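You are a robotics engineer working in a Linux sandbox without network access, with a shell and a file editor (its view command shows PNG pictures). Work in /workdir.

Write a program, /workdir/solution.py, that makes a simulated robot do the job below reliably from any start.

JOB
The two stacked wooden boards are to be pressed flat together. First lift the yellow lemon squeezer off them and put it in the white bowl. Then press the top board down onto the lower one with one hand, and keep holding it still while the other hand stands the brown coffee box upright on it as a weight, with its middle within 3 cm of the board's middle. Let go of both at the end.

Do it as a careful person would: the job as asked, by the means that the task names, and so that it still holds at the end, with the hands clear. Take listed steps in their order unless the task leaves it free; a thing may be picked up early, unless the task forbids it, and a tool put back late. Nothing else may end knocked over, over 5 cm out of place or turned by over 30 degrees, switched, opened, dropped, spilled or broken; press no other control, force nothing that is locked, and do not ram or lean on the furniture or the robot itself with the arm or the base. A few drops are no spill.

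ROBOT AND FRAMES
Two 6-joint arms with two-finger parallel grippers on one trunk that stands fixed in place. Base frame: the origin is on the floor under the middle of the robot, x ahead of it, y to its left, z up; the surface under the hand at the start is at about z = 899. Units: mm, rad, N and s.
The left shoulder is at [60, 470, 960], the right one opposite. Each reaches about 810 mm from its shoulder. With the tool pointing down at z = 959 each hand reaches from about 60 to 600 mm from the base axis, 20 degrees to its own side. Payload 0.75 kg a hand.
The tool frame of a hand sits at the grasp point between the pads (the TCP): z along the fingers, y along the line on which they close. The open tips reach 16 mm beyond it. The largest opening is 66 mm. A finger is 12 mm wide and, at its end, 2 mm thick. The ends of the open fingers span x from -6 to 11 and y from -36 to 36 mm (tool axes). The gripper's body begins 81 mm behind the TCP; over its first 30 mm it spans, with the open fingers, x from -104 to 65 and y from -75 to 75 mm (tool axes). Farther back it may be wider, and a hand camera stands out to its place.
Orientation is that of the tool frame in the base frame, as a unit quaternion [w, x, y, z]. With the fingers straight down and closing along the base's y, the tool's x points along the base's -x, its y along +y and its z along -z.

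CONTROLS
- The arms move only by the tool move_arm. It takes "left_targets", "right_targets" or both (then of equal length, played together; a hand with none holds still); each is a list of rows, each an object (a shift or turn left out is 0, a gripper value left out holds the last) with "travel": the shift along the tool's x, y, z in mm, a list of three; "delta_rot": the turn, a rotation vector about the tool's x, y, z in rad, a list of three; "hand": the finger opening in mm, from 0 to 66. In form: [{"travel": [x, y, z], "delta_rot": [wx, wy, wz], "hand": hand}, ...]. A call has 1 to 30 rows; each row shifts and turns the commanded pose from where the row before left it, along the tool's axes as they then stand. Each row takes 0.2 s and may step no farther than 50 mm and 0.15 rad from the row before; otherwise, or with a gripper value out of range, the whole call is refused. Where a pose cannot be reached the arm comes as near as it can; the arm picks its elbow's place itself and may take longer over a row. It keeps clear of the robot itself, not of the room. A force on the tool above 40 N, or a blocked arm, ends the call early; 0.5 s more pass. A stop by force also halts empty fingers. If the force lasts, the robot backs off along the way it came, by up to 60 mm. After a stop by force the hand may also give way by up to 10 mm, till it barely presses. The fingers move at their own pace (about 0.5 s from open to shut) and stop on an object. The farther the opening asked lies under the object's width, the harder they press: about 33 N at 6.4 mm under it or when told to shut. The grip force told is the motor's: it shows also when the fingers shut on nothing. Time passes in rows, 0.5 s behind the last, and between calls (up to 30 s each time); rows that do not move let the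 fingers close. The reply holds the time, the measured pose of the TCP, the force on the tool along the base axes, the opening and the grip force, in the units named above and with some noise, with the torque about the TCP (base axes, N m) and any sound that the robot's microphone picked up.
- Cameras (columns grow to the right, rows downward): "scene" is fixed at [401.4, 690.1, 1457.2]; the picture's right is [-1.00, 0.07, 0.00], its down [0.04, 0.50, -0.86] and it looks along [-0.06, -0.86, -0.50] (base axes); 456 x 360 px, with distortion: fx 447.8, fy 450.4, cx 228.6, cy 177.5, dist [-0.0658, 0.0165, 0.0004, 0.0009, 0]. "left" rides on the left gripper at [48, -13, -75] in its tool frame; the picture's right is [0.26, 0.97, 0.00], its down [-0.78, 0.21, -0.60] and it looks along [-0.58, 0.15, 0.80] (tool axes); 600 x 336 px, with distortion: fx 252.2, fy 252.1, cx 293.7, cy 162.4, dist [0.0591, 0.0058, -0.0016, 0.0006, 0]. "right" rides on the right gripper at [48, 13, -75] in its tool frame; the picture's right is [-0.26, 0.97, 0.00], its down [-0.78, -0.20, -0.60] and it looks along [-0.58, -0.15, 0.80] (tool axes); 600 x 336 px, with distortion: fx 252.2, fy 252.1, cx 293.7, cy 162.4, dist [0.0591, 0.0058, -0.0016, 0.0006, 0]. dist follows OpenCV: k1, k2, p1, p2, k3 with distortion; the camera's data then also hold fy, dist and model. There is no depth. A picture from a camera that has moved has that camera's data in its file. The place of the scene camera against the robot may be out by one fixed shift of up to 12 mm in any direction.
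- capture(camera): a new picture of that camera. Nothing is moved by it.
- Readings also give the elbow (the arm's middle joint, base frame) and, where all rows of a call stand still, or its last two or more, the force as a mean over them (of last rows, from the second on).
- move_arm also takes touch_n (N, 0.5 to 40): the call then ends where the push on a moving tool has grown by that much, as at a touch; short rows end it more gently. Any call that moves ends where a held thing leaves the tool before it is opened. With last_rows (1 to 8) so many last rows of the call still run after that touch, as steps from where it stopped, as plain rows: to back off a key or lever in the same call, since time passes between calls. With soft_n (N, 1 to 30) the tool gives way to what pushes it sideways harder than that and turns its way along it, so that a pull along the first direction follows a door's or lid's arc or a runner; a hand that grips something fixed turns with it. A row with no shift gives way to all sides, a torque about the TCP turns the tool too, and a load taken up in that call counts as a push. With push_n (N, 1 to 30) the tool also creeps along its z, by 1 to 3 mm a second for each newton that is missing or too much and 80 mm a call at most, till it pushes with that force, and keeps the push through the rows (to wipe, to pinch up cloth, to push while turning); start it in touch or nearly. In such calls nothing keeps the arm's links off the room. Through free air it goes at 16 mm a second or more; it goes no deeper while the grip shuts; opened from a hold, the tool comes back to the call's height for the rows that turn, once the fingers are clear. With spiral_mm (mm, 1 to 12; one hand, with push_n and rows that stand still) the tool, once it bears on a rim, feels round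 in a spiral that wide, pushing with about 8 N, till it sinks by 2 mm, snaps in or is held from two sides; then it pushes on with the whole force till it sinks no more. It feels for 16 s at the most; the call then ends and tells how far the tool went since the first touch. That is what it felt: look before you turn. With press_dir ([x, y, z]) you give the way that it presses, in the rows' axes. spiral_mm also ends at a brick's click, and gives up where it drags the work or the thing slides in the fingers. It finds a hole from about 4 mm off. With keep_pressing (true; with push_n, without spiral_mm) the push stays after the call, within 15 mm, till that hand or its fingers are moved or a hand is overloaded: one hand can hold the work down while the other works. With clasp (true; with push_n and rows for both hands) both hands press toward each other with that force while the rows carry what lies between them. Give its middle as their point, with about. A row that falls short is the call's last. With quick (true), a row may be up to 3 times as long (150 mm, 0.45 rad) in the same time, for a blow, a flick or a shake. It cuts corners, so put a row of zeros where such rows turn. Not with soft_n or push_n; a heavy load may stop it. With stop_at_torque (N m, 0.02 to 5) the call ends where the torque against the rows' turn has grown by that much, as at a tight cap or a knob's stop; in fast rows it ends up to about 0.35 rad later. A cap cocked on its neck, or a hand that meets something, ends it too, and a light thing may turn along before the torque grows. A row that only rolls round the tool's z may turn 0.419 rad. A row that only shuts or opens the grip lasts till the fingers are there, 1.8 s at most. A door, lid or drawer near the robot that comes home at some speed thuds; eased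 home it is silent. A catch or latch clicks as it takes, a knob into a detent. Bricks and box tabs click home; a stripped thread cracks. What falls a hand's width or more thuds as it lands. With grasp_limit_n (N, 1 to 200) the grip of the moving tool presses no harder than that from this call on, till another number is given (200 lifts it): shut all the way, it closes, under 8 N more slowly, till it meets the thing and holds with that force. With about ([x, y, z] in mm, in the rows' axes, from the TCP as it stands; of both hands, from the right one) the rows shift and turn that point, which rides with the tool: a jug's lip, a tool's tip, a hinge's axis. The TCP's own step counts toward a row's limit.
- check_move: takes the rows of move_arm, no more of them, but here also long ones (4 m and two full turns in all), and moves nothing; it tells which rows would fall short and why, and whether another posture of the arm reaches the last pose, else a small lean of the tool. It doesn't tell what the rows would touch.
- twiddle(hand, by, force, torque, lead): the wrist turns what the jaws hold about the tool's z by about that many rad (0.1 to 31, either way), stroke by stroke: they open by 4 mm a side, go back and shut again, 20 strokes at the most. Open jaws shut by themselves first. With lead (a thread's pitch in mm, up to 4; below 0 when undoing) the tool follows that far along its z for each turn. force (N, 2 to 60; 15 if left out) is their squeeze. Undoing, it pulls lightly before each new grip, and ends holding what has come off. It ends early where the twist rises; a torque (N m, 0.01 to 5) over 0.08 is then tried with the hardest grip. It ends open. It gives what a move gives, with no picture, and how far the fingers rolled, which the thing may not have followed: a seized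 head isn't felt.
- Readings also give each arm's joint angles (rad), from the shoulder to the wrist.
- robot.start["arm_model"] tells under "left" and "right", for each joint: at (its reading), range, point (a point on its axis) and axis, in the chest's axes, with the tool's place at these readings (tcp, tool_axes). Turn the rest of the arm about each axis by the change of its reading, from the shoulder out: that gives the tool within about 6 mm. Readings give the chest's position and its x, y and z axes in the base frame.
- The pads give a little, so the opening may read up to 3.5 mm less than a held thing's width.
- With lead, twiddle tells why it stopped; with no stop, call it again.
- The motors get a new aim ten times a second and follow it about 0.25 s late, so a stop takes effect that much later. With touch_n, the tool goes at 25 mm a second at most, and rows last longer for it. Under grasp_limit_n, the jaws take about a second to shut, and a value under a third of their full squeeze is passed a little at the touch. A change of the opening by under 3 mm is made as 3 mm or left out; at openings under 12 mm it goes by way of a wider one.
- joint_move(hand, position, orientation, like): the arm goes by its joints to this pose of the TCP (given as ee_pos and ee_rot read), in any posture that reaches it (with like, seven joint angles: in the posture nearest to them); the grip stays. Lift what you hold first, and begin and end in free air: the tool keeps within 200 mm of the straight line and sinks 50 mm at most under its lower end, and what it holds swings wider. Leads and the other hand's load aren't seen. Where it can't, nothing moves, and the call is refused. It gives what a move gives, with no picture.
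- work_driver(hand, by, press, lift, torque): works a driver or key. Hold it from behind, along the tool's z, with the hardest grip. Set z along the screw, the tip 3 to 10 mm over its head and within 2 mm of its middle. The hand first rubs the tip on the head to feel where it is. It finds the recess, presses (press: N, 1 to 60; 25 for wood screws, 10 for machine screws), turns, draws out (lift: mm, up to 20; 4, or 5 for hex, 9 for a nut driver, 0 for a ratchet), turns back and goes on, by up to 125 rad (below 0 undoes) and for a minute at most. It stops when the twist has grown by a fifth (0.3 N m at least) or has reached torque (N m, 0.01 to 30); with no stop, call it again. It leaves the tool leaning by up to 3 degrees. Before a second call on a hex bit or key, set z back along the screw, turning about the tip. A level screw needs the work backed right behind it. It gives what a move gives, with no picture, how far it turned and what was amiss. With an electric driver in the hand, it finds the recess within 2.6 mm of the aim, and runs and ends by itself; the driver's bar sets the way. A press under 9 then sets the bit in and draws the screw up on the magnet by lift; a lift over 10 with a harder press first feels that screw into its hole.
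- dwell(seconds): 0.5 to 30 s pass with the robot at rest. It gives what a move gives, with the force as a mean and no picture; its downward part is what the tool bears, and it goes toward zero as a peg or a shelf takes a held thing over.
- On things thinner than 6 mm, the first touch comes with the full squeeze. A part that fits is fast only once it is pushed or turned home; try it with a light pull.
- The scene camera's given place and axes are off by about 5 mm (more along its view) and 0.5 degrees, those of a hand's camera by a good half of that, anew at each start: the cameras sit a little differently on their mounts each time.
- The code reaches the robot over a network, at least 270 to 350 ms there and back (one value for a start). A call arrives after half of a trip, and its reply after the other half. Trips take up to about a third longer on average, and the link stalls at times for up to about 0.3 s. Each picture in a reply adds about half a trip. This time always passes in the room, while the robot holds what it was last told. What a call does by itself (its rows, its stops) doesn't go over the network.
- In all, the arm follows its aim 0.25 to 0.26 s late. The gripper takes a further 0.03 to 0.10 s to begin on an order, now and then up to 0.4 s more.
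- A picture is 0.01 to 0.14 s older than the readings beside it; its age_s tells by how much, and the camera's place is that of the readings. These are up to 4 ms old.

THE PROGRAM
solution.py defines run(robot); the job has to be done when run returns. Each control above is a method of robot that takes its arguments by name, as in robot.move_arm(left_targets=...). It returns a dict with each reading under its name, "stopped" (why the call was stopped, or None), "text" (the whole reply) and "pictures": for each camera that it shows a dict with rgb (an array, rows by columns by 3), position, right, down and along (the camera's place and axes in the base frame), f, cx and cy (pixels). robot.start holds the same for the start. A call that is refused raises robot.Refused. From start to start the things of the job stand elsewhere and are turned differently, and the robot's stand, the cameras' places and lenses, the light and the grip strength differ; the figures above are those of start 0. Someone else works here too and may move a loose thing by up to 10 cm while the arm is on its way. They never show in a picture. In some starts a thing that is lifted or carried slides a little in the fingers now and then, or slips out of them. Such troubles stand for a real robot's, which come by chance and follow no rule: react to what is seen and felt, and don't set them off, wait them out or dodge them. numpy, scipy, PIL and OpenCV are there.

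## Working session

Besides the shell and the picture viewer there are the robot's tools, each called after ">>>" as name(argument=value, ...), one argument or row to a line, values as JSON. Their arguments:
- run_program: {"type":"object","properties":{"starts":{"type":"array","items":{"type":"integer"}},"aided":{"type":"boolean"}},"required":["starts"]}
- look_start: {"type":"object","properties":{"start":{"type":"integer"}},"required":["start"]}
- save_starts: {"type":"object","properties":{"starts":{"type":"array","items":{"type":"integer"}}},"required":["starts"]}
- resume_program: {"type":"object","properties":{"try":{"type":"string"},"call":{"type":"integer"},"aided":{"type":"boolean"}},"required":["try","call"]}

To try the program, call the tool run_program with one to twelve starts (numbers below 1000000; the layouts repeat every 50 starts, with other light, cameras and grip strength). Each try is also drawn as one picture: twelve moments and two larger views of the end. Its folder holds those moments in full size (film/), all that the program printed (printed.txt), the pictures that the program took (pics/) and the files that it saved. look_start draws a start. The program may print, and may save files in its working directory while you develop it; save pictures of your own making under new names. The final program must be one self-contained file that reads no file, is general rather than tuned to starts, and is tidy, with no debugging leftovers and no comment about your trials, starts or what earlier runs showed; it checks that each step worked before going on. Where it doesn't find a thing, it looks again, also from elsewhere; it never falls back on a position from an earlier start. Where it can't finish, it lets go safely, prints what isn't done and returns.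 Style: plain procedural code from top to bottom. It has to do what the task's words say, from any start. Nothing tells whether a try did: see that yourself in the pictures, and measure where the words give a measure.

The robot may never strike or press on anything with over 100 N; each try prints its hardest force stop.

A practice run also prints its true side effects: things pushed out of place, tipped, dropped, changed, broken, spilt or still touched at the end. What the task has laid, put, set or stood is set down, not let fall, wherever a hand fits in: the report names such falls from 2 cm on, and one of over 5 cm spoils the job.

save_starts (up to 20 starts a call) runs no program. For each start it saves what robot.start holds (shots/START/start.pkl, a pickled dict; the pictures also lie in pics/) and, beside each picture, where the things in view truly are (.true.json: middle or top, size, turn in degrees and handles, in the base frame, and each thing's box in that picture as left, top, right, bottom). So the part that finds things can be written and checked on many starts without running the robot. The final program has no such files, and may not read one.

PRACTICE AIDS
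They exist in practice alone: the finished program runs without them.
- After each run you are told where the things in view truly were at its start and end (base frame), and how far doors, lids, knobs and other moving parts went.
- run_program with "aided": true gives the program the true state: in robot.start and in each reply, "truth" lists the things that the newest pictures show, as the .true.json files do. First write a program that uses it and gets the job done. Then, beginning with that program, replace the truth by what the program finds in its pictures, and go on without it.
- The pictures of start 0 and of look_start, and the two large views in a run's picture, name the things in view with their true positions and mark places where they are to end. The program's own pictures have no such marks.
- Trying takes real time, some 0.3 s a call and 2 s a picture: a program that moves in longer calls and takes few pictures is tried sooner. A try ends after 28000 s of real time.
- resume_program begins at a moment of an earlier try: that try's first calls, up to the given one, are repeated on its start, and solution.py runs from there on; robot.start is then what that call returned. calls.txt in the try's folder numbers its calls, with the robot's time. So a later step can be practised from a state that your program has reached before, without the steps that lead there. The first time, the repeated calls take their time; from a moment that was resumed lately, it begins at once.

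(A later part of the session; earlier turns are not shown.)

```bash
cd /workdir && ls && ls runs && wc -l dev/main.py dev/tail.py && cat dev/main.py
```

```text
dev
pics
runs
shots
solution.py
start0
002_start1
003_start1
004_start1
005_start0
005_start10
005_start13
005_start2
005_start3
005_start7
005_start8
005_start9
007_start10
007_start7
008_start0
008_start1
008_start2
008_start3
008_start4
008_start5
008_start8
008_start9
  607 dev/main.py
   39 dev/tail.py
  646 total
"""Put the lemon squeezer in the bowl, hold the top board down and stand the coffee box on it.

The right hand moves the squeezer and presses the board, the left hand moves the box. Things are
found by their colour and by fitting their shape to the outline in a picture. As the arms are soft,
each place is measured against the hand that goes there, and again from close by.
Lengths are in mm, headings and tilts in degrees.
"""
import itertools

import cv2
import numpy as np
from scipy.ndimage import map_coordinates
from scipy.optimize import least_squares, minimize
from scipy.spatial.transform import Rotation

UP = np.array([0.0, 0.0, 1.0])
COUNTER_Z = 900
BOARDS_HEIGHT = 24
BOWL_HEIGHT = 59
SQUEEZER_GRIP_HEIGHT = 26
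BOX_GRIP_HEIGHT = 105
PRESS_FORCE = 15
SHOULDERS = {'left': np.array([60.0, 470, 960]), 'right': np.array([60.0, -470, 960])}
EASY_REACH = 572

# Outline of one finger as its hand's camera sees it, in tool axes, for an opening of 0.
FINGER = np.array([[14.4, 17.1, -14], [9.3, 0.2, 16.6], [-1.2, 0.1, 16.6], [-15.7, 4.1, -24]])

# Places in a hand's picture (column, row) that the fingers, or a thing in them, leave free.
AHEAD = (294, 100)
ASIDE = (85, 90)


# Shapes

def ring(radius, height):
    angles = np.linspace(0, 2 * np.pi, 24, endpoint=False)
    return np.c_[radius * np.cos(angles), radius * np.sin(angles), np.full(24, height)]


def block(length, width, bottom, top):
    return np.array(list(itertools.product((-length / 2, length / 2), (-width / 2, width / 2), (bottom, top))))


# For each thing: the points that span its coloured part, the height on which it stands,
# how unsure that is, and what may stand in front of it.
THINGS = {
    'squeezer': {'shape': np.vstack([ring(42, 16), ring(3, 36)]), 'foot': COUNTER_Z + 18, 'doubt': 12, 'behind': []},
    'bowl': {'shape': ring(69, BOWL_HEIGHT), 'foot': COUNTER_Z, 'doubt': 6, 'behind': ['squeezer', 'box']},
    'board': {'shape': block(200, 160, 8, BOARDS_HEIGHT), 'foot': COUNTER_Z, 'doubt': 6, 'behind': ['squeezer', 'bowl', 'box']},
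    'box': {'shape': block(85, 50, 0, 140), 'foot': COUNTER_Z + 8, 'doubt': 14, 'behind': []},
}


def apart(a, b):
    return np.hypot(a[0] - b[0], a[1] - b[1])


def in_work_area(spots):
    return (spots[..., 0] > 220) & (spots[..., 0] < 720) & (np.abs(spots[..., 1]) < 480)


# Pictures

def straighten(picture):
    """The picture without its distortion, its lens matrix, its blank border and its axes."""
    lens = np.array([[picture['f'], 0, picture['cx']], [0, picture['fy'], picture['cy']], [0, 0, 1]])
    dist = np.array(picture['dist'], float)
    rgb = cv2.GaussianBlur(cv2.undistort(picture['rgb'], lens, dist).astype(np.float32), (0, 0), 0.8)
    blank = cv2.undistort(np.full(rgb.shape[:2], 255, np.uint8), lens, dist) < 255
    return rgb, lens, blank, np.array([picture['right'], picture['down'], picture['along']], float)


def pixels(matrix, points):
    projected = points @ matrix.T
    return projected[..., :2] / np.maximum(projected[..., 2:], 1.0)


def sample(image, uv):
    return map_coordinates(image, [uv[..., 1], uv[..., 0]], order=1, mode='nearest')


def on_plane(view, uv, height):
    rays = np.concatenate([uv, np.ones_like(uv[..., :1])], -1) @ np.linalg.inv(view['matrix']).T
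    return view['eye'] + rays * (height - view['eye'][2]) / np.minimum(rays[..., 2:], -1e-5)


def finger_outlines(opening):
    finger = FINGER + [0, opening / 2, 0]
    return np.array([finger, finger[::-1] * [1, -1, 1]])


def measure_mount(rig, hand, picture):
    """Find where a hand's camera truly sits on the tool, from the outline of the dark fingers."""
    rgb, lens, _, camera_axes = straighten(picture)
    tcp, axes = tool_pose(rig, hand)
    turn, told = camera_axes @ axes, axes.T @ (picture['position'] - tcp)
    shade = np.sqrt(rgb.max(2))
    outlines = finger_outlines(opening_of(rig, hand))
    along = np.linspace(0.1, 0.9, 8)[:, None, None, None]
    points = (outlines[:, :-1] * (1 - along) + outlines[:, 1:] * along).reshape(-1, 3)
    sides = np.tile(np.diff(pixels(lens @ turn, outlines - told), axis=1).reshape(-1, 2), (len(along), 1))
    outward = np.c_[-sides[:, 1], sides[:, 0]] / np.linalg.norm(sides, axis=1, keepdims=True)
    place = told
    for step, gap in ((1.5, 3.0), (0.3, 1.5)):
        places = place + step * np.array(list(itertools.product(range(-8, 9), repeat=3)))
        uv = pixels(lens @ turn, points - places[:, None])
        contrast = sample(shade, uv + gap * outward) - sample(shade, uv - gap * outward)
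        place = places[contrast.sum(1).argmax()]
    return {'turn': turn, 'matrix': lens @ turn, 'told': told, 'place': place}


def colour_matches(red, yellow, light):
    """How well each pixel suits each thing, from 0 to 1; colours are log ratios against the counter's."""
    hue = red - np.interp(yellow, [-0.3, 0, 0.4, 0.8, 2.4], [-0.3, 0, 0.13, 0.18, 0.25])
    rules = {
        'squeezer': [(-0.11 - hue) / 0.2, (yellow + 0.7 * light - 0.2) / 0.5, (light + 1.2) / 0.4],
        'bowl': [(-0.1 - red - 0.2 * light) / 0.12, (0.2 - yellow) / 0.2, (light + 0.8) / 0.4],
        'board': [(0.13 - np.abs(hue)) / 0.2, (yellow + light - 0.3) / 0.5, (light + 1.1) / 0.4],
        'box': [(hue - 0.05) / 0.14, (0.7 - red) / 0.2, (1.8 - yellow) / 0.6, (-0.45 - light) / 0.5, (light + 1.9) / 0.4],
    }
    matches = {name: np.clip(0.5 + np.min(margins, 0), 0, 1).astype(np.float32) for name, margins in rules.items()}
    matches['box'] = cv2.morphologyEx(matches['box'], cv2.MORPH_CLOSE, np.ones((7, 7)))
    return matches


def make_view(rig, camera, picture):
    rgb, lens, hidden, camera_axes = straighten(picture)
    eye = pivot = np.array(picture['position'], float)
    mount = rig['mounts'].get(camera)
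    if mount:
        axes = camera_axes.T @ mount['turn']
        pivot = eye - axes @ mount['told']
        eye = pivot + axes @ mount['place']
        cover = hidden.astype(np.uint8)
        for uv in pixels(mount['matrix'], finger_outlines(opening_of(rig, camera)) - mount['place']):
            uv[[0, 3]] += 8 * (uv[[0, 3]] - uv[[1, 2]])
            cv2.fillPoly(cover, [uv.round().astype(np.int32)], 1)
        hidden = cv2.dilate(cover, np.ones((7, 7))) > 0
    view = {'matrix': lens @ camera_axes, 'eye': eye, 'pivot': pivot, 'hidden': hidden, 'lean': 0.04 if mount else 0.01}
    r, g, b = np.log(rgb + 4).transpose(2, 0, 1)
    red, yellow, light = r - g, g - b, np.maximum(r, g)
    light -= np.percentile(light[~hidden], 75)
    if camera not in rig['tints']:
        spots = on_plane(view, np.indices(hidden.shape)[::-1].transpose(1, 2, 0), COUNTER_Z)
        counter = in_work_area(spots) & ~hidden & (light > -0.7) & (yellow < 0.9)
        rig['tints'][camera] = np.median(red[counter]), np.median(yellow[counter])
    view['matches'] = colour_matches(red - rig['tints'][camera][0], yellow - rig['tints'][camera][1], light)
    view['dark'] = light < -0.85
    return view


def look(rig, camera):
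    return make_view(rig, camera, rig['robot'].capture(camera=camera)['pictures'][camera])


# Finding things. A pose is x, y, z of the foot, the yaw, and two angles by which the camera leans unknowingly.

def drawn(view, points, pose):
    placed = points @ Rotation.from_rotvec(pose[3] * UP).as_matrix().T + pose[:3]
    leaned = (placed - view['pivot']) @ Rotation.from_rotvec([pose[4], pose[5], 0]).as_matrix().T
    return pixels(view['matrix'], leaned + view['pivot'] - view['eye'])


def silhouette(view, name, pose, shrink=1):
    hull = cv2.convexHull((drawn(view, THINGS[name]['shape'], pose) / shrink).round().astype(np.int32))
    return cv2.fillConvexPoly(np.zeros(view['hidden'][::shrink, ::shrink].shape, np.uint8), hull, 1) > 0


def covered(view, name):
    """The pixels that tell nothing about a thing, as something else may stand before it there."""
    fronts = [view['matches'][other] > 0.5 for other in THINGS[name]['behind']] + [view['dark'] & (name != 'box')]
    front = np.any(fronts, 0) & (view['matches'][name] < 0.5)
    return view['hidden'] | (cv2.morphologyEx(front.astype(np.uint8), cv2.MORPH_OPEN, np.ones((7, 7))) > 0)


def fit_area(view, name, unknown, start, span):
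    """Shift and turn a thing's shape till it covers its colour best."""
    votes = np.where(unknown, -0.1, 2 * view['matches'][name] - 1)[::3, ::3]
    steps = np.diag(np.r_[span, 0, 0])[:4]

    def cost(change):
        return 2 * change @ change - votes[silhouette(view, name, start + change @ steps, 3)].sum()

    options = {'initial_simplex': np.eye(5)[:, :4] - 0.2, 'xatol': 0.05, 'fatol': 2}
    return start + minimize(cost, np.zeros(4), method='Nelder-Mead', options=options).x @ steps


def outline(view, name, pose):
    """Points along the outline of a thing's shape, and the outward direction in the picture at each."""
    shape = THINGS[name]['shape']
    uv = drawn(view, shape, pose)
    loop = cv2.convexHull(uv.astype(np.float32), returnPoints=False)[:, 0]
    loop = np.r_[loop, loop[0]]
    sides = np.diff(uv[loop], axis=0)
    way = np.r_[0, np.cumsum(np.linalg.norm(sides, axis=1))]
    marks = np.arange(0, way[-1], max(3, way[-1] / 600))
    points = np.array([np.interp(marks, way, shape[loop, axis]) for axis in range(3)]).T
    sides = sides[np.searchsorted(way, marks, side='right') - 1]
    return points, np.c_[sides[:, 1], -sides[:, 0]] / np.linalg.norm(sides, axis=1, keepdims=True)


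def fit_outline(view, name, unknown, pose, expected, spread):
    """Draw a thing's outline onto the edges of its colour; None where the picture doesn't bear it out."""
    match = view['matches'][name]
    unsure = cv2.dilate(unknown.astype(np.float32), np.ones((3, 3)))
    unsure[:3] = unsure[-3:] = unsure[:, :3] = unsure[:, -3:] = 1
    for reach in (14, 8, 4, 3):
        points, outward = outline(view, name, pose)
        uv = drawn(view, points, pose)
        offsets = np.arange(-reach, reach + 0.1, 0.25)
        across = outward[:, None]
        lines = uv[:, None] + offsets[:, None] * across
        drop = sum(sample(match, lines - gap * across) - sample(match, lines + gap * across) for gap in (0.7, 2)) / 2
        drop *= sample(unsure, lines) == 0
        best = np.arange(len(uv)), (drop * (1 - 0.3 * (offsets / reach) ** 2)).argmax(1)
        seen = sample(unsure, uv) == 0
        used = seen & (drop[best] > 0.2)
        if used.sum() < 10:
            return None
        points, outward, edge = points[used], outward[used], lines[best][used]

        def misses(trial):
            return ((drawn(view, points, trial) - edge) * outward).sum(1)

        def residuals(trial):
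            miss = misses(trial) * 3 / reach
            return np.r_[np.sign(miss) * np.sqrt(np.log1p(miss ** 2)) * reach / 9, (trial - expected) / spread]

        pose = least_squares(residuals, pose, x_scale=[5, 5, 5, 0.05, 0.03, 0.03], max_nfev=12).x
    inside = silhouette(view, name, pose) & ~unknown
    filled = (match[inside] > 0.5).sum() / max(inside.sum(), 1)
    edged = (np.abs(misses(pose)) < 2).sum() / seen.sum()
    strain = np.linalg.norm((pose - expected) / spread)
    if filled < 0.7 or edged < 0.6 or strain > 4.5:
        return None
    return {'pose': pose, 'at': pose[:3], 'seen': seen.mean(), 'view': view,
            'score': filled * edged * np.sqrt(seen.mean()) - 0.01 * strain ** 2}


def best_of(fits):
    return max(filter(None, fits), key=lambda fit: fit['score'], default=None)


def find(view, name):
    """Search the whole work area in a view for a thing."""
    thing, unknown = THINGS[name], covered(view, name)
    patches = ((view['matches'][name] > 0.5) & ~unknown).astype(np.uint8)
    _, _, stats, middles = cv2.connectedComponentsWithStats(cv2.morphologyEx(patches, cv2.MORPH_OPEN, np.ones((3, 3))))
    fits = []
    for area, middle in zip(stats[1:, cv2.CC_STAT_AREA], middles[1:]):
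        spot = on_plane(view, middle, thing['foot'] + thing['shape'][:, 2].mean())
        start = np.array([spot[0], spot[1], thing['foot'], 0, 0, 0])
        if area < 40 or not in_work_area(spot) or area < 0.15 * silhouette(view, name, start).sum():
            continue
        for start[3] in (0, 0.8, 1.6, 2.4) if name in ('board', 'box') else (0,):
            pose = fit_area(view, name, unknown, start, [30, 30, 0, 0.5])
            fits.append(fit_outline(view, name, unknown, pose, pose, [300, 300, thing['doubt'], 3, view['lean'], view['lean']]))
    return best_of(fit for fit in fits if fit and fit['seen'] > 0.45)


def follow(view, name, pose, shift, rise=6, turn=0.07):
    """Find a thing again, even if it is mostly hidden, about as far from a known pose as is given."""
    expected, unknown = np.r_[pose[:4], 0, 0], covered(view, name)
    spread = np.array([shift, shift, rise, turn, view['lean'], view['lean']])
    starts = expected, fit_area(view, name, unknown, expected, spread[:4])
    return best_of(fit_outline(view, name, unknown, start, expected, spread) for start in starts)


# Moving

def tool_pose(rig, hand):
    w, x, y, z = rig['now'][hand + '_ee_rot']
    return np.array(rig['now'][hand + '_ee_pos'], float), Rotation.from_quat([x, y, z, w]).as_matrix()


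def opening_of(rig, hand):
    return rig['now'][hand + '_gripper_width']


def holds(rig, hand):
    return rig['gripping'][hand] and opening_of(rig, hand) > 1.5


def pointing(heading, tilt, roll=0):
    """Tool axes with the fingers tilted from straight down toward a heading."""
    return Rotation.from_euler('ZYZ', [heading, 180 - tilt, roll], degrees=True).as_matrix()


def bearing(hand, place):
    return np.degrees(np.arctan2(place[1] - SHOULDERS[hand][1], place[0] - SHOULDERS[hand][0]))


def stretch(hand, tcp, axes):
    """How far the wrist would lie beyond its easy reach from the shoulder; 0 within it."""
    return max(0, np.linalg.norm(tcp - 200 * axes[:, 2] - SHOULDERS[hand]) - EASY_REACH)


def easiest(hand, tcp, choices):
    """The first (heading, tilt[, roll]) with which the hand reaches a place with ease, else the nearest to it."""
    return min(choices, key=lambda angles: stretch(hand, tcp, pointing(*angles)))


def send(rig, hand, rows, **options):
    rig['now'] = rig['robot'].move_arm(**{hand + '_targets': rows}, **options)
    if rig['now']['stopped'] or hand == 'right':
        rig['pressing'] = False


def move(rig, hand, tcp, axes, step=25):
    """Go straight toward a pose by as much as the measured pose lacks."""
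    start, start_axes = tool_pose(rig, hand)
    turn = Rotation.from_matrix(start_axes.T @ axes).as_rotvec()
    count = int(np.clip(np.ceil(max(np.linalg.norm(tcp - start) / step, np.linalg.norm(turn) / 0.12)), 1, 30))
    rows = []
    for row in range(count):
        row_axes = start_axes @ Rotation.from_rotvec(turn * row / count).as_matrix()
        rows.append({'travel': (row_axes.T @ (tcp - start) / count).tolist(), 'delta_rot': (turn / count).tolist()})
    send(rig, hand, rows)


def settle(rig, hand, tcp, axes, within, height_within=None, step=15):
    """Move on against the joints' friction till the hand is at a pose, or rests on something above it."""
    held = holds(rig, hand)
    for _ in range(9):
        move(rig, hand, tcp, axes, step)
        reached = tool_pose(rig, hand)[0]
        above = reached[2] - tcp[2]
        if apart(reached, tcp) < within and abs(above) < (height_within or within):
            return
        if (above > 0 and rig['now'][hand + '_wrist_force'][2] > 14) or (held and not holds(rig, hand)):
            return


def open_to(rig, hand, opening):
    rig['gripping'][hand] = False
    send(rig, hand, [{'hand': opening}], grasp_limit_n=200)


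def grip(rig, hand, force):
    rig['gripping'][hand] = True
    send(rig, hand, [{'hand': 0}], grasp_limit_n=force)


def push_down(rig, hand, force, rows, **options):
    down = tool_pose(rig, hand)[1].T @ -UP
    send(rig, hand, [{}] * rows, push_n=force, press_dir=down.tolist(), **options)


def rise(rig, hand, height):
    tcp, axes = tool_pose(rig, hand)
    if tcp[2] < height:
        settle(rig, hand, np.r_[tcp[:2], height], axes, 15, step=10)


def back_off(rig, hand, distance):
    tcp, axes = tool_pose(rig, hand)
    settle(rig, hand, tcp - distance * axes[:, 2], axes, 15, step=12)


# Looking for things and closing in on them

def aim_camera(rig, hand, target, distance, spot):
    """Place the hand so that its camera has the target at a spot of the picture."""
    mount = rig['mounts'][hand]
    sight = np.linalg.solve(mount['matrix'], [*spot, 1])
    offset = mount['place'] + distance * sight / np.linalg.norm(sight)
    heading = bearing(hand, target) if hand == 'right' else bearing(hand, target) / 2 - 45
    poses = []
    for axes in (pointing(heading, tilt) for tilt in range(10, 46, 3)):
        tcp = target - axes @ offset
        poses.append((np.r_[tcp[:2], max(tcp[2], COUNTER_Z + 190)], axes))
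    settle(rig, hand, *min(poses, key=lambda pose: stretch(hand, *pose)), 30, step=25)


def seek(rig, hand, name, spot=AHEAD):
    """Get a good view of a thing: where it was last seen, where the scene camera sees it, or round about."""
    height = THINGS[name]['foot'] + THINGS[name]['shape'][:, 2].mean()
    own_side = ([300, -60], [650, 420]) if hand == 'left' else ([300, -400], [650, 200])
    for detour in (0, 0), (0, 130), (0, -130), (120, 0), (-120, 0), (0, 260), (0, -260):
        target = rig['places'][name][:2] + detour
        for _ in range(2):
            target = np.clip(target, *own_side)
            aim_camera(rig, hand, np.r_[target, height], 370 if name == 'board' else 290, spot)
            fit = find(look(rig, hand), name)
            if fit and fit['seen'] > 0.6 and apart(fit['at'], target) < 80:
                rig['places'][name] = fit['at']
                return fit
            fit = fit or find(look(rig, 'scene'), name)
            if not fit:
                break
            target = fit['at'][:2]
    return None


def close_in(rig, hand, name, fit, height, axes, far, near):
    """Bring the open fingers round a thing, measuring it anew from two stand-offs; None if it has moved."""
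    for stand_off, within, height_within, shift in ((far, 8, 15, 15), (near, 3, 6, 5)):
        settle(rig, hand, fit['at'] + height * UP + stand_off, axes, within, height_within)
        fit = follow(look(rig, hand), name, fit['pose'], shift, rise=0.7 * shift)
        if not fit:
            return None
        rig['places'][name] = fit['at']
    settle(rig, hand, fit['at'] + height * UP, axes, 2, step=8)
    return fit


# The steps of the job

def take_squeezer(rig, squeezer):
    """Grip the squeezer by its cone; gives the tilt of the hand, or None."""
    place = squeezer['at'] + SQUEEZER_GRIP_HEIGHT * UP
    heading, tilt = easiest('right', place, [(bearing('right', place), tilt) for tilt in range(20, 56, 2)])
    axes = pointing(heading, tilt)
    open_to(rig, 'right', 54)
    if close_in(rig, 'right', 'squeezer', squeezer, SQUEEZER_GRIP_HEIGHT, axes, axes @ [22, 0, -62], 18 * UP - axes @ [-6, 0, 8] * [1, 1, 0]):
        grip(rig, 'right', 15)
        if 28 < opening_of(rig, 'right') < 44:
            return tilt
        open_to(rig, 'right', 54)
    rise(rig, 'right', COUNTER_Z + 140)
    return None


def lower_into_bowl(rig, bowl, tilt):
    """Carry the held squeezer over the bowl and set it down in it."""
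    hold = SQUEEZER_GRIP_HEIGHT
    rise(rig, 'right', COUNTER_Z + BOWL_HEIGHT + hold + 35)
    for _ in range(3):
        if not holds(rig, 'right'):
            return
        over = bowl['at'] + (BOWL_HEIGHT + hold + 28) * UP
        axes = pointing(*easiest('right', over, [(bearing('right', over), t) for t in range(max(tilt - 12, 20), 56, 2)]))
        settle(rig, 'right', over, axes, 5, 8)
        if not holds(rig, 'right'):
            return
        below = follow(look(rig, 'right'), 'bowl', bowl['pose'], 12)
        if below and apart(below['at'], over) < 20:
            settle(rig, 'right', below['at'] + (hold + 22) * UP, axes, 4, step=10)
            if holds(rig, 'right'):
                push_down(rig, 'right', 3, 14)
            open_to(rig, 'right', 54)
            return
        bowl = below or seek(rig, 'right', 'bowl', ASIDE)
        if not bowl:
            return


def has_squeezer(bowl):
    view = bowl['view']
    yellow = (view['matches']['squeezer'] > 0.5) & silhouette(view, 'bowl', bowl['pose'])
    return yellow.sum() > 0.5 * silhouette(view, 'squeezer', bowl['pose'] + [0, 0, 7, 0, 0, 0]).sum()


def put_squeezer_in_bowl(rig):
    for attempts_left in range(6, -1, -1):
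        bowl = seek(rig, 'right', 'bowl')
        if bowl and has_squeezer(bowl):
            return True
        squeezer = bowl and attempts_left and seek(rig, 'right', 'squeezer')
        if not squeezer:
            return False
        tilt = take_squeezer(rig, squeezer)
        if tilt:
            lower_into_bowl(rig, bowl, tilt)
            if holds(rig, 'right'):
                return False
            rise(rig, 'right', COUNTER_Z + 140)
        open_to(rig, 'right', 66)


def bear_on_board(rig):
    push_down(rig, 'right', PRESS_FORCE, 18, keep_pressing=True)
    rig['pressing'] = not rig['now']['stopped'] and rig['now']['right_wrist_force'][2] > 0.6 * PRESS_FORCE


def press_board(rig):
    """Press the shut fingers on the near right corner of the top board, and keep them there."""
    for _ in range(3):
        board = seek(rig, 'right', 'board')
        if not board:
            return False
        corners = Rotation.from_rotvec(board['pose'][3] * UP).apply(block(152, 110, BOARDS_HEIGHT, BOARDS_HEIGHT)) + board['at']
        tips = min(corners, key=lambda corner: corner[0] + corner[1])
        axes = pointing(*easiest('right', tips, [(heading, 40, -90) for heading in range(8, 45, 4)]))
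        touch = tips - 16 * axes[:, 2] + 3 * UP
        settle(rig, 'right', touch + [-30, 0, 90], axes, 15, step=25)
        below = follow(look(rig, 'right'), 'board', board['pose'], 12)
        if not below or apart(below['at'], board['at']) > 25:
            continue
        touch += below['at'] - board['at']
        open_to(rig, 'right', 0)
        settle(rig, 'right', touch + 15 * UP, axes, 4, 6)
        bear_on_board(rig)
        if rig['pressing'] and abs(tool_pose(rig, 'right')[0][2] - touch[2]) < 14:
            return True
        rise(rig, 'right', COUNTER_Z + 140)
        open_to(rig, 'right', 66)
    return False


def take_box(rig, box):
    """Grip the box across its thickness, high up; gives the heading of the hand, or None."""
    square = (np.degrees(box['pose'][3]) + 150) % 180 - 150
    heading, tilt = easiest('left', box['at'] + BOX_GRIP_HEIGHT * UP, [(square + skew, 45) for skew in (0, 4, -4, 8, -8, 12, -12)])
    axes = pointing(heading, tilt)
    if close_in(rig, 'left', 'box', box, BOX_GRIP_HEIGHT, axes, axes @ [32, 0, -115], axes @ [0, 0, -60]):
        grip(rig, 'left', 20)
        if 44 < opening_of(rig, 'left') < 54:
            return heading
        open_to(rig, 'left', 66)
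    back_off(rig, 'left', 110)
    return None


def box_hang(rig, hang):
    """How far the foot of the held box lies under the TCP, as it may have slid in the fingers."""
    tcp, axes = tool_pose(rig, 'left')
    fit = follow(look(rig, 'left'), 'box', np.r_[tcp - hang * UP, np.arctan2(axes[1, 2], axes[0, 2])], 4, rise=15)
    return max(hang, tcp[2] - fit['at'][2]) if fit else hang


def lower_onto_board(rig, board, heading):
    """Carry the held box over the middle of the pressed board and stand it there."""
    middle, hang = board['at'] + BOARDS_HEIGHT * UP, BOX_GRIP_HEIGHT
    last_heading, tilt = easiest('left', middle + (hang + 30) * UP, [(heading, 45) for heading in range(-90, -50, 2)])
    start = tool_pose(rig, 'left')[0]
    for share in (0, 0.35, 0.7, 1):
        axes = pointing(heading + share * (last_heading - heading), tilt)
        place = (start + share * (middle - start))[:2]
        settle(rig, 'left', np.r_[place, middle[2] + hang + 30], axes, 4 if share == 1 else 12, 12, step=12)
        if not holds(rig, 'left'):
            return False
        hang, before = box_hang(rig, hang), hang
        if hang > before + 8 and share < 1:
            rise(rig, 'left', middle[2] + hang + 35)
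    if not rig['pressing']:
        bear_on_board(rig)
    settle(rig, 'left', middle + (hang + 10) * UP, axes, 4, 6, step=8)
    if not holds(rig, 'left'):
        return False
    push_down(rig, 'left', 4, 16)
    return holds(rig, 'left') and rig['pressing']


def box_on_middle(board):
    """Whether the view of the board shows the box standing upright near its middle."""
    box = find(board['view'], 'box')
    if not box:
        return False
    expected = np.r_[box['at'][:2], board['at'][2] + BOARDS_HEIGHT, box['pose'][3], board['pose'][4:]]
    box = fit_outline(board['view'], 'box', covered(board['view'], 'box'), box['pose'], expected, [100, 100, 3, 1, 0.008, 0.008])
    return bool(box) and apart(box['at'], board['at']) < 22


def stand_box_on_board(rig):
    set_down = False
    for attempts_left in range(5, -1, -1):
        board = seek(rig, 'left', 'board')
        if board and set_down and box_on_middle(board):
            return True
        box = board and attempts_left and seek(rig, 'left', 'box')
        if not box:
            return False
        heading = take_box(rig, box)
        if heading is not None:
            set_down = lower_onto_board(rig, board, heading)
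            rig['places']['box'] = tool_pose(rig, 'left')[0]
            open_to(rig, 'left', 66)
            back_off(rig, 'left', 110)


def let_go(rig):
    """Set down whatever is still held, and take both hands clear."""
    for hand in ('left', 'right'):
        if holds(rig, hand):
            for _ in range(4):
                push_down(rig, hand, 4, 30)
            open_to(rig, hand, 66 if hand == 'left' else 54)
        rise(rig, hand, COUNTER_Z + 110)
        if tool_pose(rig, hand)[0][2] < COUNTER_Z + 180:
            back_off(rig, hand, 110)


def run(robot):
    rig = {'robot': robot, 'now': robot.start, 'mounts': {}, 'tints': {}, 'places': {},
           'gripping': {'left': False, 'right': False}, 'pressing': False}
    pictures = robot.start['pictures']
    for hand in ('left', 'right'):
        rig['mounts'][hand] = measure_mount(rig, hand, pictures[hand])
    views = [make_view(rig, camera, picture) for camera, picture in pictures.items()]
    for name in ('board', 'squeezer', 'bowl', 'box'):
        fit = best_of(find(view, name) for view in views)
        rig['places'][name] = fit['at'] if fit else rig['places'].get('board', np.array([450.0, 0, COUNTER_Z]))

    steps = [(put_squeezer_in_bowl, 'put the lemon squeezer in the bowl'),
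             (press_board, 'press the top board down'),
             (stand_box_on_board, 'stand the coffee box on the middle of the board')]
    try:
        settle(rig, 'left', SHOULDERS['left'] + [190, -140, 190], pointing(-50, 5), 30, step=25)
        while steps and steps[0][0](rig):
            steps.pop(0)
    except robot.Refused as refusal:
        print('A move was refused:', refusal)
    let_go(rig)
    for _, words in steps:
        print('Not done:', words)
```

```bash
cd /workdir && cat dev/tail.py && cat dev/mk.sh
```

```text
# ---- development logging ----
import pickle as _pk, sys as _sys
_LOG=[];_TXT=[];_TR={}
_NM={'lemon squeezer':'squeezer','cereal bowl':'bowl','wooden board':'board','ground coffee box':'box'}
def _where():
    f=_sys._getframe(2);n=[]
    while f:
        if f.f_code.co_name in('put_squeezer_in_bowl','take_squeezer','lower_into_bowl','press_board','take_box','lower_onto_board','stand_box_on_board','let_go','seek','close_in','rise','back_off','box_hang','box_on_middle','right_box','free_squeezer'): n.append(f.f_code.co_name+':%d'%f.f_lineno)
        f=f.f_back
    return '<'.join(n[:2])
def _truth(r):
    for t in r.get('truth') or []:
        if t['name'] in _NM and not(t['name']=='wooden board' and t['centre'][2]<912): _TR[_NM[t['name']]]=t
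class _Robot:
    def __init__(s,r): s.r=r;s.start=r.start;s.Refused=r.Refused;_LOG.append(('start',r.start));_truth(r.start)
    def capture(s,camera):
        r=s.r.capture(camera=camera);_LOG.append(('cap '+_where(),r));_truth(r)
        _TXT.append('%d cap %s %s '%(len(_LOG)-1,camera,_where())+' '.join('%s%s t%d'%(_NM[t['name']],[round(c) for c in t['centre']],t['tilt']) for t in r.get('truth') or [] if t['name'] in('lemon squeezer','ground coffee box')));return r
    def __getattr__(s,name):
        def call(**k):
            r=getattr(s.r,name)(**k);_LOG.append((_where(),r));h='left' if 'left_targets' in k else 'right'
            _TXT.append('%d   mv %s t%.0f %s %s F%s w%.1f %s %s %s'%(len(_LOG)-1,h[0],r['t'],_where(),[round(c) for c in r[h+'_ee_pos']],[round(c) for c in r[h+'_wrist_force']],r[h+'_gripper_width'],'push' if 'push_n' in k else '',('STOP '+r['stopped'][:90]) if r['stopped'] else '',r.get('sound') or ''));return r
        return call
def _wrap(f):
    def g(view,name,*a,**k):
        fit=f(view,name,*a,**k);t=_TR.get(name);s='None'
        if fit:
            s='at %s yaw %.0f lean %s seen %.2f score %.2f'%(np.round(fit['at']).astype(int),np.degrees(fit['pose'][3]),np.degrees(fit['pose'][4:]).round(1),fit['seen'],fit['score'])
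            if a: s+=' shift %s'%np.round(fit['at']-a[0][:3],1)
            if t: s+=' err %s'%np.round(fit['at']-[*t['centre'][:2],t['foot_top_z'][0]-12*(name=='board')]).astype(int)
        _TXT.append('%d     %s %s %s'%(len(_LOG)-1,f.__name__,name,s));_FITS.append((len(_LOG)-1,f.__name__,name,a,k,fit and fit['pose']));return fit
    return g
_FITS=[];find=_wrap(find);follow=_wrap(follow);_run=run
def run(robot):
    try: _run(_Robot(robot))
    finally:
        _pk.dump(_LOG,open('log.pkl','wb'));_pk.dump(_FITS,open('fits.pkl','wb'));open('trace.txt','w').write('\n'.join(_TXT)+'\n')
cd /workdir && cat dev/main.py dev/tail.py > solution.py && python3 -c "import solution"
```

```bash
cd /workdir && cut -c1-170 runs/008_start0/trace.txt
```

```text
0     find board at [439  73 906] yaw 180 lean [-0.8 -0. ] seen 1.00 score 0.93 err [-1 23  6]
0     find board at [449  40 900] yaw -3 lean [-1.  -1.6] seen 0.50 score 0.65 err [  9 -10   0]
0     find board at [428  35 898] yaw -4 lean [0.3 1. ] seen 0.53 score 0.69 err [-12 -15  -2]
0     find squeezer at [438  55 925] yaw -6 lean [-0.3 -0. ] seen 1.00 score 0.98 err [-2  5  1]
0     find squeezer None
0     find squeezer None
0     find bowl at [ 392 -119  902] yaw -7 lean [-0.4 -0. ] seen 1.00 score 0.62 err [-5 12  2]
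0     find bowl at [ 390 -134  905] yaw -18 lean [-1.4 -2. ] seen 1.00 score 0.95 err [-7 -3  5]
0     find bowl None
0     find box at [313 242 907] yaw -91 lean [ 0.  -0.1] seen 0.79 score 0.77 err [-2  8  7]
0     find box None
0     find box at [319 234 895] yaw 85 lean [-0.7  0.8] seen 0.86 score 0.75 err [ 4  0 -5]
1   mv l t4  [253, 328, 1149] F[7, -7, 7] w66.0   
2   mv r t6 seek:384<put_squeezer_in_bowl:457 [315, -189, 1134] F[10, 14, 11] w66.0   
3 cap right seek:385<put_squeezer_in_bowl:457 squeezer[440, 50, 942] t0 box[315, 234, 970] t0
3     find bowl at [ 397 -144  904] yaw -23 lean [ 0.7 -1. ] seen 1.00 score 0.93 err [  0 -13   4]
4   mv r t9 seek:384<put_squeezer_in_bowl:460 [354, -44, 1118] F[-11, -17, -10] w66.0   
5 cap right seek:385<put_squeezer_in_bowl:460 squeezer[440, 50, 942] t0 box[315, 234, 970] t0
5     find squeezer at [445  43 922] yaw -24 lean [ 0.2 -0.7] seen 1.00 score 0.97 err [ 5 -7 -2]
6   mv r t11 take_squeezer:415<put_squeezer_in_bowl:463 [354, -42, 1118] F[-13, -19, -12] w54.0   
7   mv r t14 close_in:399<take_squeezer:416 [414, 6, 1000] F[1, 3, 6] w54.0   
8 cap right close_in:400<take_squeezer:416 squeezer[440, 50, 942] t0 box[315, 234, 970] t0
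8     follow squeezer at [440  50 921] yaw -24 lean [-0.1 -0.7] seen 0.84 score 0.90 shift [-4.7  7.1 -1. ] err [ 0  0 -3]
9   mv r t16 close_in:399<take_squeezer:416 [436, 40, 960] F[-15, -22, -6] w54.0   
10   mv r t17 close_in:399<take_squeezer:416 [436, 42, 962] F[-13, -18, -4] w54.0   
11 cap right close_in:400<take_squeezer:416 squeezer[440, 50, 942] t0 box[315, 234, 970] t0
11     follow squeezer at [439  52 921] yaw -23 lean [ 0.1 -0.8] seen 0.71 score 0.82 shift [-0.8  1.5 -0.1] err [-1  2 -3]
12   mv r t19 close_in:404<take_squeezer:416 [439, 52, 951] F[-11, -17, 0] w54.0   
13   mv r t20 close_in:404<take_squeezer:416 [440, 53, 949] F[-14, -19, -2] w54.0   
14   mv r t22 take_squeezer:417<put_squeezer_in_bowl:463 [439, 53, 947] F[-10, -15, 1] w38.0   
15   mv r t25 rise:353<lower_into_bowl:428 [439, 53, 1014] F[-4, -6, -3] w9.5  STOP stopped in row 8 (right hand): the held thing left the tool; the commanded pose is now
16   mv r t29 lower_into_bowl:434<put_squeezer_in_bowl:465 [399, -142, 1009] F[15, 14, 4] w0.0   
17   mv r t30 rise:353<put_squeezer_in_bowl:468 [398, -145, 1036] F[0, 1, -8] w0.0   
18   mv r t32 put_squeezer_in_bowl:469 [398, -145, 1038] F[1, 0, -8] w65.8   
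19   mv r t34 seek:384<put_squeezer_in_bowl:457 [319, -201, 1142] F[1, 0, -8] w65.8   
20 cap right seek:385<put_squeezer_in_bowl:457 squeezer[441, 50, 942] t0 box[315, 234, 970] t0
20     find bowl at [ 398 -145  903] yaw 12 lean [ 0.9 -1.1] seen 1.00 score 0.93 err [  1 -14   3]
21   mv r t37 seek:384<put_squeezer_in_bowl:460 [354, -43, 1123] F[-13, -19, -14] w65.8   
22 cap right seek:385<put_squeezer_in_bowl:460 squeezer[441, 50, 942] t0 box[315, 234, 970] t0
22     find squeezer at [446  43 923] yaw -19 lean [ 0.2 -0.6] seen 1.00 score 0.96 err [ 5 -7 -1]
23   mv r t38 take_squeezer:415<put_squeezer_in_bowl:463 [354, -41, 1123] F[-3, -4, 0] w53.8   
24   mv r t42 close_in:399<take_squeezer:416 [414, 4, 995] F[2, 3, 6] w53.8   
25 cap right close_in:400<take_squeezer:416 squeezer[441, 50, 942] t0 box[315, 234, 970] t0
25     follow squeezer at [441  50 922] yaw -19 lean [ 0.1 -0.5] seen 0.82 score 0.88 shift [-4.7  7.5 -1.1] err [ 0  0 -2]
26   mv r t44 close_in:399<take_squeezer:416 [437, 40, 960] F[-16, -21, -4] w53.8   
27   mv r t45 close_in:399<take_squeezer:416 [437, 44, 966] F[-16, -23, -6] w53.8   
28 cap right close_in:400<take_squeezer:416 squeezer[441, 50, 942] t0 box[315, 234, 970] t0
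28     follow squeezer at [440  52 921] yaw -18 lean [ 0.4 -0.6] seen 0.54 score 0.72 shift [-0.8  1.6 -0.4] err [-1  2 -3]
29   mv r t47 close_in:404<take_squeezer:416 [439, 52, 947] F[-15, -22, -3] w53.8   
30   mv r t49 take_squeezer:417<put_squeezer_in_bowl:463 [440, 54, 947] F[-12, -18, 0] w37.8   
31   mv r t51 rise:353<lower_into_bowl:428 [439, 51, 1020] F[-19, -27, -9] w37.8   
32   mv r t55 lower_into_bowl:434<put_squeezer_in_bowl:465 [400, -140, 1002] F[12, 12, -1] w36.0   
33   mv r t56 lower_into_bowl:434<put_squeezer_in_bowl:465 [397, -146, 1016] F[12, 14, 1] w36.0   
34 cap right lower_into_bowl:437<put_squeezer_in_bowl:465 squeezer[394, -149, 1008] t10 box[315, 234, 970] t0
34     follow bowl at [ 396 -136  890] yaw 10 lean [-0.2 -0.2] seen 0.13 score 0.23 shift [ -2.2   9.3 -12.9] err [ -1  -5 -10]
35   mv r t59 lower_into_bowl:439<put_squeezer_in_bowl:465 [398, -139, 957] F[3, 1, 7] w36.0   
36   mv r t61 lower_into_bowl:439<put_squeezer_in_bowl:465 [398, -136, 939] F[2, 2, 9] w36.0   
37   mv r t64 lower_into_bowl:441<put_squeezer_in_bowl:465 [398, -135, 939] F[0, 0, 10] w36.0 push  
38   mv r t66 lower_into_bowl:442<put_squeezer_in_bowl:465 [398, -135, 939] F[1, 0, 0] w54.0   
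39   mv r t69 rise:353<put_squeezer_in_bowl:468 [399, -135, 1011] F[0, 2, -10] w54.0   
40   mv r t70 rise:353<put_squeezer_in_bowl:468 [398, -136, 1041] F[1, 1, -9] w54.0   
41   mv r t72 put_squeezer_in_bowl:469 [398, -136, 1043] F[5, 4, -4] w66.0   
42   mv r t74 seek:384<put_squeezer_in_bowl:457 [320, -201, 1139] F[1, 0, -7] w66.0   
43 cap right seek:385<put_squeezer_in_bowl:457 squeezer[397, -131, 925] t0 box[315, 234, 970] t0
43     find bowl at [ 397 -144  903] yaw 6 lean [ 0.6 -1.3] seen 1.00 score 0.86 err [  0 -13   3]
44   mv r t76 seek:384<press_board:480 [314, -63, 1155] F[-10, -16, -13] w66.0   
45 cap right seek:385<press_board:480 squeezer[397, -131, 925] t0 box[315, 234, 970] t0
45     find board at [448  43 898] yaw -3 lean [-0.3 -0.4] seen 0.89 score 0.92 err [ 8 -7 -2]
46   mv r t80 press_board:487 [332, -8, 1037] F[1, 2, 6] w66.0   
47 cap right press_board:488 squeezer[397, -131, 925] t0 box[315, 234, 970] t0
47     follow board at [442  51 902] yaw -2 lean [ 1.2 -1.7] seen 0.56 score 0.73 shift [-6.4  7.9  3.1] err [2 1 2]
48   mv r t82 press_board:492 [331, -8, 1036] F[0, -4, 4] w0.0   
49   mv r t84 press_board:493 [352, 2, 957] F[0, 3, 7] w0.0   
50   mv r t88 press_board:494 [356, 4, 941] F[-5, -12, 14] w0.0 push  
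51   mv l t90 seek:384<stand_box_on_board:559 [375, 174, 1155] F[-12, 11, -13] w66.0   
52 cap left seek:385<stand_box_on_board:559 squeezer[397, -131, 925] t0 box[315, 234, 970] t0
52     find board at [431  42 899] yaw -4 lean [ 0.1 -0.6] seen 0.81 score 0.88 err [-13 -11  -1]
53   mv l t93 seek:384<stand_box_on_board:562 [263, 318, 1153] F[8, -7, 7] w66.0   
54 cap left seek:385<stand_box_on_board:562 squeezer[397, -131, 925] t0 box[315, 234, 970] t0
54     find box at [309 222 896] yaw 86 lean [-0.1  0.1] seen 1.00 score 0.91 err [ -6 -12  -4]
55   mv l t97 close_in:399<take_box:507 [316, 330, 1068] F[0, -2, 4] w66.0   
56 cap left close_in:400<take_box:507 squeezer[397, -131, 925] t0 box[315, 234, 970] t0
56     follow box at [314 230 903] yaw 87 lean [-1.6 -2.8] seen 0.61 score 0.69 shift [4.2 8.2 6.7] err [-1 -4  3]
57   mv l t99 close_in:399<take_box:507 [318, 273, 1049] F[2, 3, 7] w66.0   
58 cap left close_in:400<take_box:507 squeezer[397, -131, 925] t0 box[315, 234, 970] t0
58     follow box at [315 232 903] yaw 87 lean [-1.5 -2.3] seen 0.43 score 0.55 shift [ 1.7  1.5 -0.1] err [ 0 -2  3]
59   mv l t102 close_in:404<take_box:507 [314, 232, 1008] F[1, 2, 6] w66.0   
60   mv l t104 take_box:508<stand_box_on_board:565 [314, 230, 1007] F[2, 2, 6] w49.8   
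61   mv l t105 lower_onto_board:531<stand_box_on_board:567 [312, 231, 1043] F[2, -3, -11] w49.8   
62   mv l t107 lower_onto_board:531<stand_box_on_board:567 [314, 231, 1057] F[2, -2, -11] w49.8   
63 cap left box_hang:519<lower_onto_board:534 squeezer[397, -131, 925] t0 box[313, 235, 1020] t2
63     follow box at [314 232 953] yaw -90 lean [-1.  -4.3] seen 0.25 score 0.39 shift [0.5 0.5 0.9] err [ 1 -3  4]
64   mv l t110 lower_onto_board:531<stand_box_on_board:567 [353, 166, 1071] F[-10, 8, -7] w49.8   
65   mv l t111 lower_onto_board:531<stand_box_on_board:567 [358, 163, 1062] F[-4, 2, 0] w49.8   
66 cap left box_hang:519<lower_onto_board:534 squeezer[397, -131, 925] t0 box[357, 166, 1024] t3
66     follow box at [359 164 956] yaw -87 lean [-1.7 -4.7] seen 0.25 score 0.35 shift [ 0.8  0.6 -0.8] err [ 2 -2  4]
67   mv l t114 lower_onto_board:531<stand_box_on_board:567 [395, 100, 1053] F[-13, 9, -7] w49.8   
68 cap left box_hang:519<lower_onto_board:534 squeezer[397, -131, 925] t0 box[393, 103, 1016] t2
68     follow box at [395 100 948] yaw -88 lean [-1.5 -3.8] seen 0.25 score 0.40 shift [0.3 0.5 0.9] err [ 2 -3  3]
69   mv l t116 lower_onto_board:531<stand_box_on_board:567 [431, 42, 1059] F[-16, 13, -9] w49.8   
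70 cap left box_hang:519<lower_onto_board:534 squeezer[397, -131, 925] t0 box[430, 45, 1023] t3
70     follow box at [432  43 955] yaw -85 lean [-0.7 -4.6] seen 0.25 score 0.42 shift [0.7 0.3 1.1] err [ 2 -2  3]
71   mv l t118 lower_onto_board:539<stand_box_on_board:567 [432, 40, 1043] F[2, -2, 4] w49.2   
72   mv l t122 lower_onto_board:542<stand_box_on_board:567 [433, 38, 1032] F[4, -2, 8] w48.8 push  
73   mv l t123 stand_box_on_board:569 [433, 39, 1031] F[-3, 3, 2] w65.8   
74   mv l t126 back_off:358<stand_box_on_board:570 [434, 114, 1087] F[5, -5, -4] w65.8   
75   mv l t128 back_off:358<stand_box_on_board:570 [433, 117, 1105] F[2, -2, -8] w65.8   
76   mv l t130 seek:384<stand_box_on_board:559 [358, 166, 1180] F[-13, 12, -15] w65.8   
77 cap left seek:385<stand_box_on_board:559 squeezer[397, -131, 925] t0 box[429, 40, 994] t0
77     find board at [428  41 899] yaw -4 lean [ 0.3 -1.2] seen 0.66 score 0.75 err [-18 -13  -1]
77     find box at [421  27 917] yaw 88 lean [-0.5  0.4] seen 1.00 score 0.81 err [ -8 -13  -7]
78   mv r t133 rise:353<let_go:580 [354, 2, 962] F[-2, -4, -7] w0.0   
79   mv r t134 rise:353<let_go:580 [359, 3, 1004] F[3, 8, -4] w0.0   
80   mv r t137 back_off:358<let_go:582 [288, -8, 1086] F[2, 4, -8] w0.0   
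```

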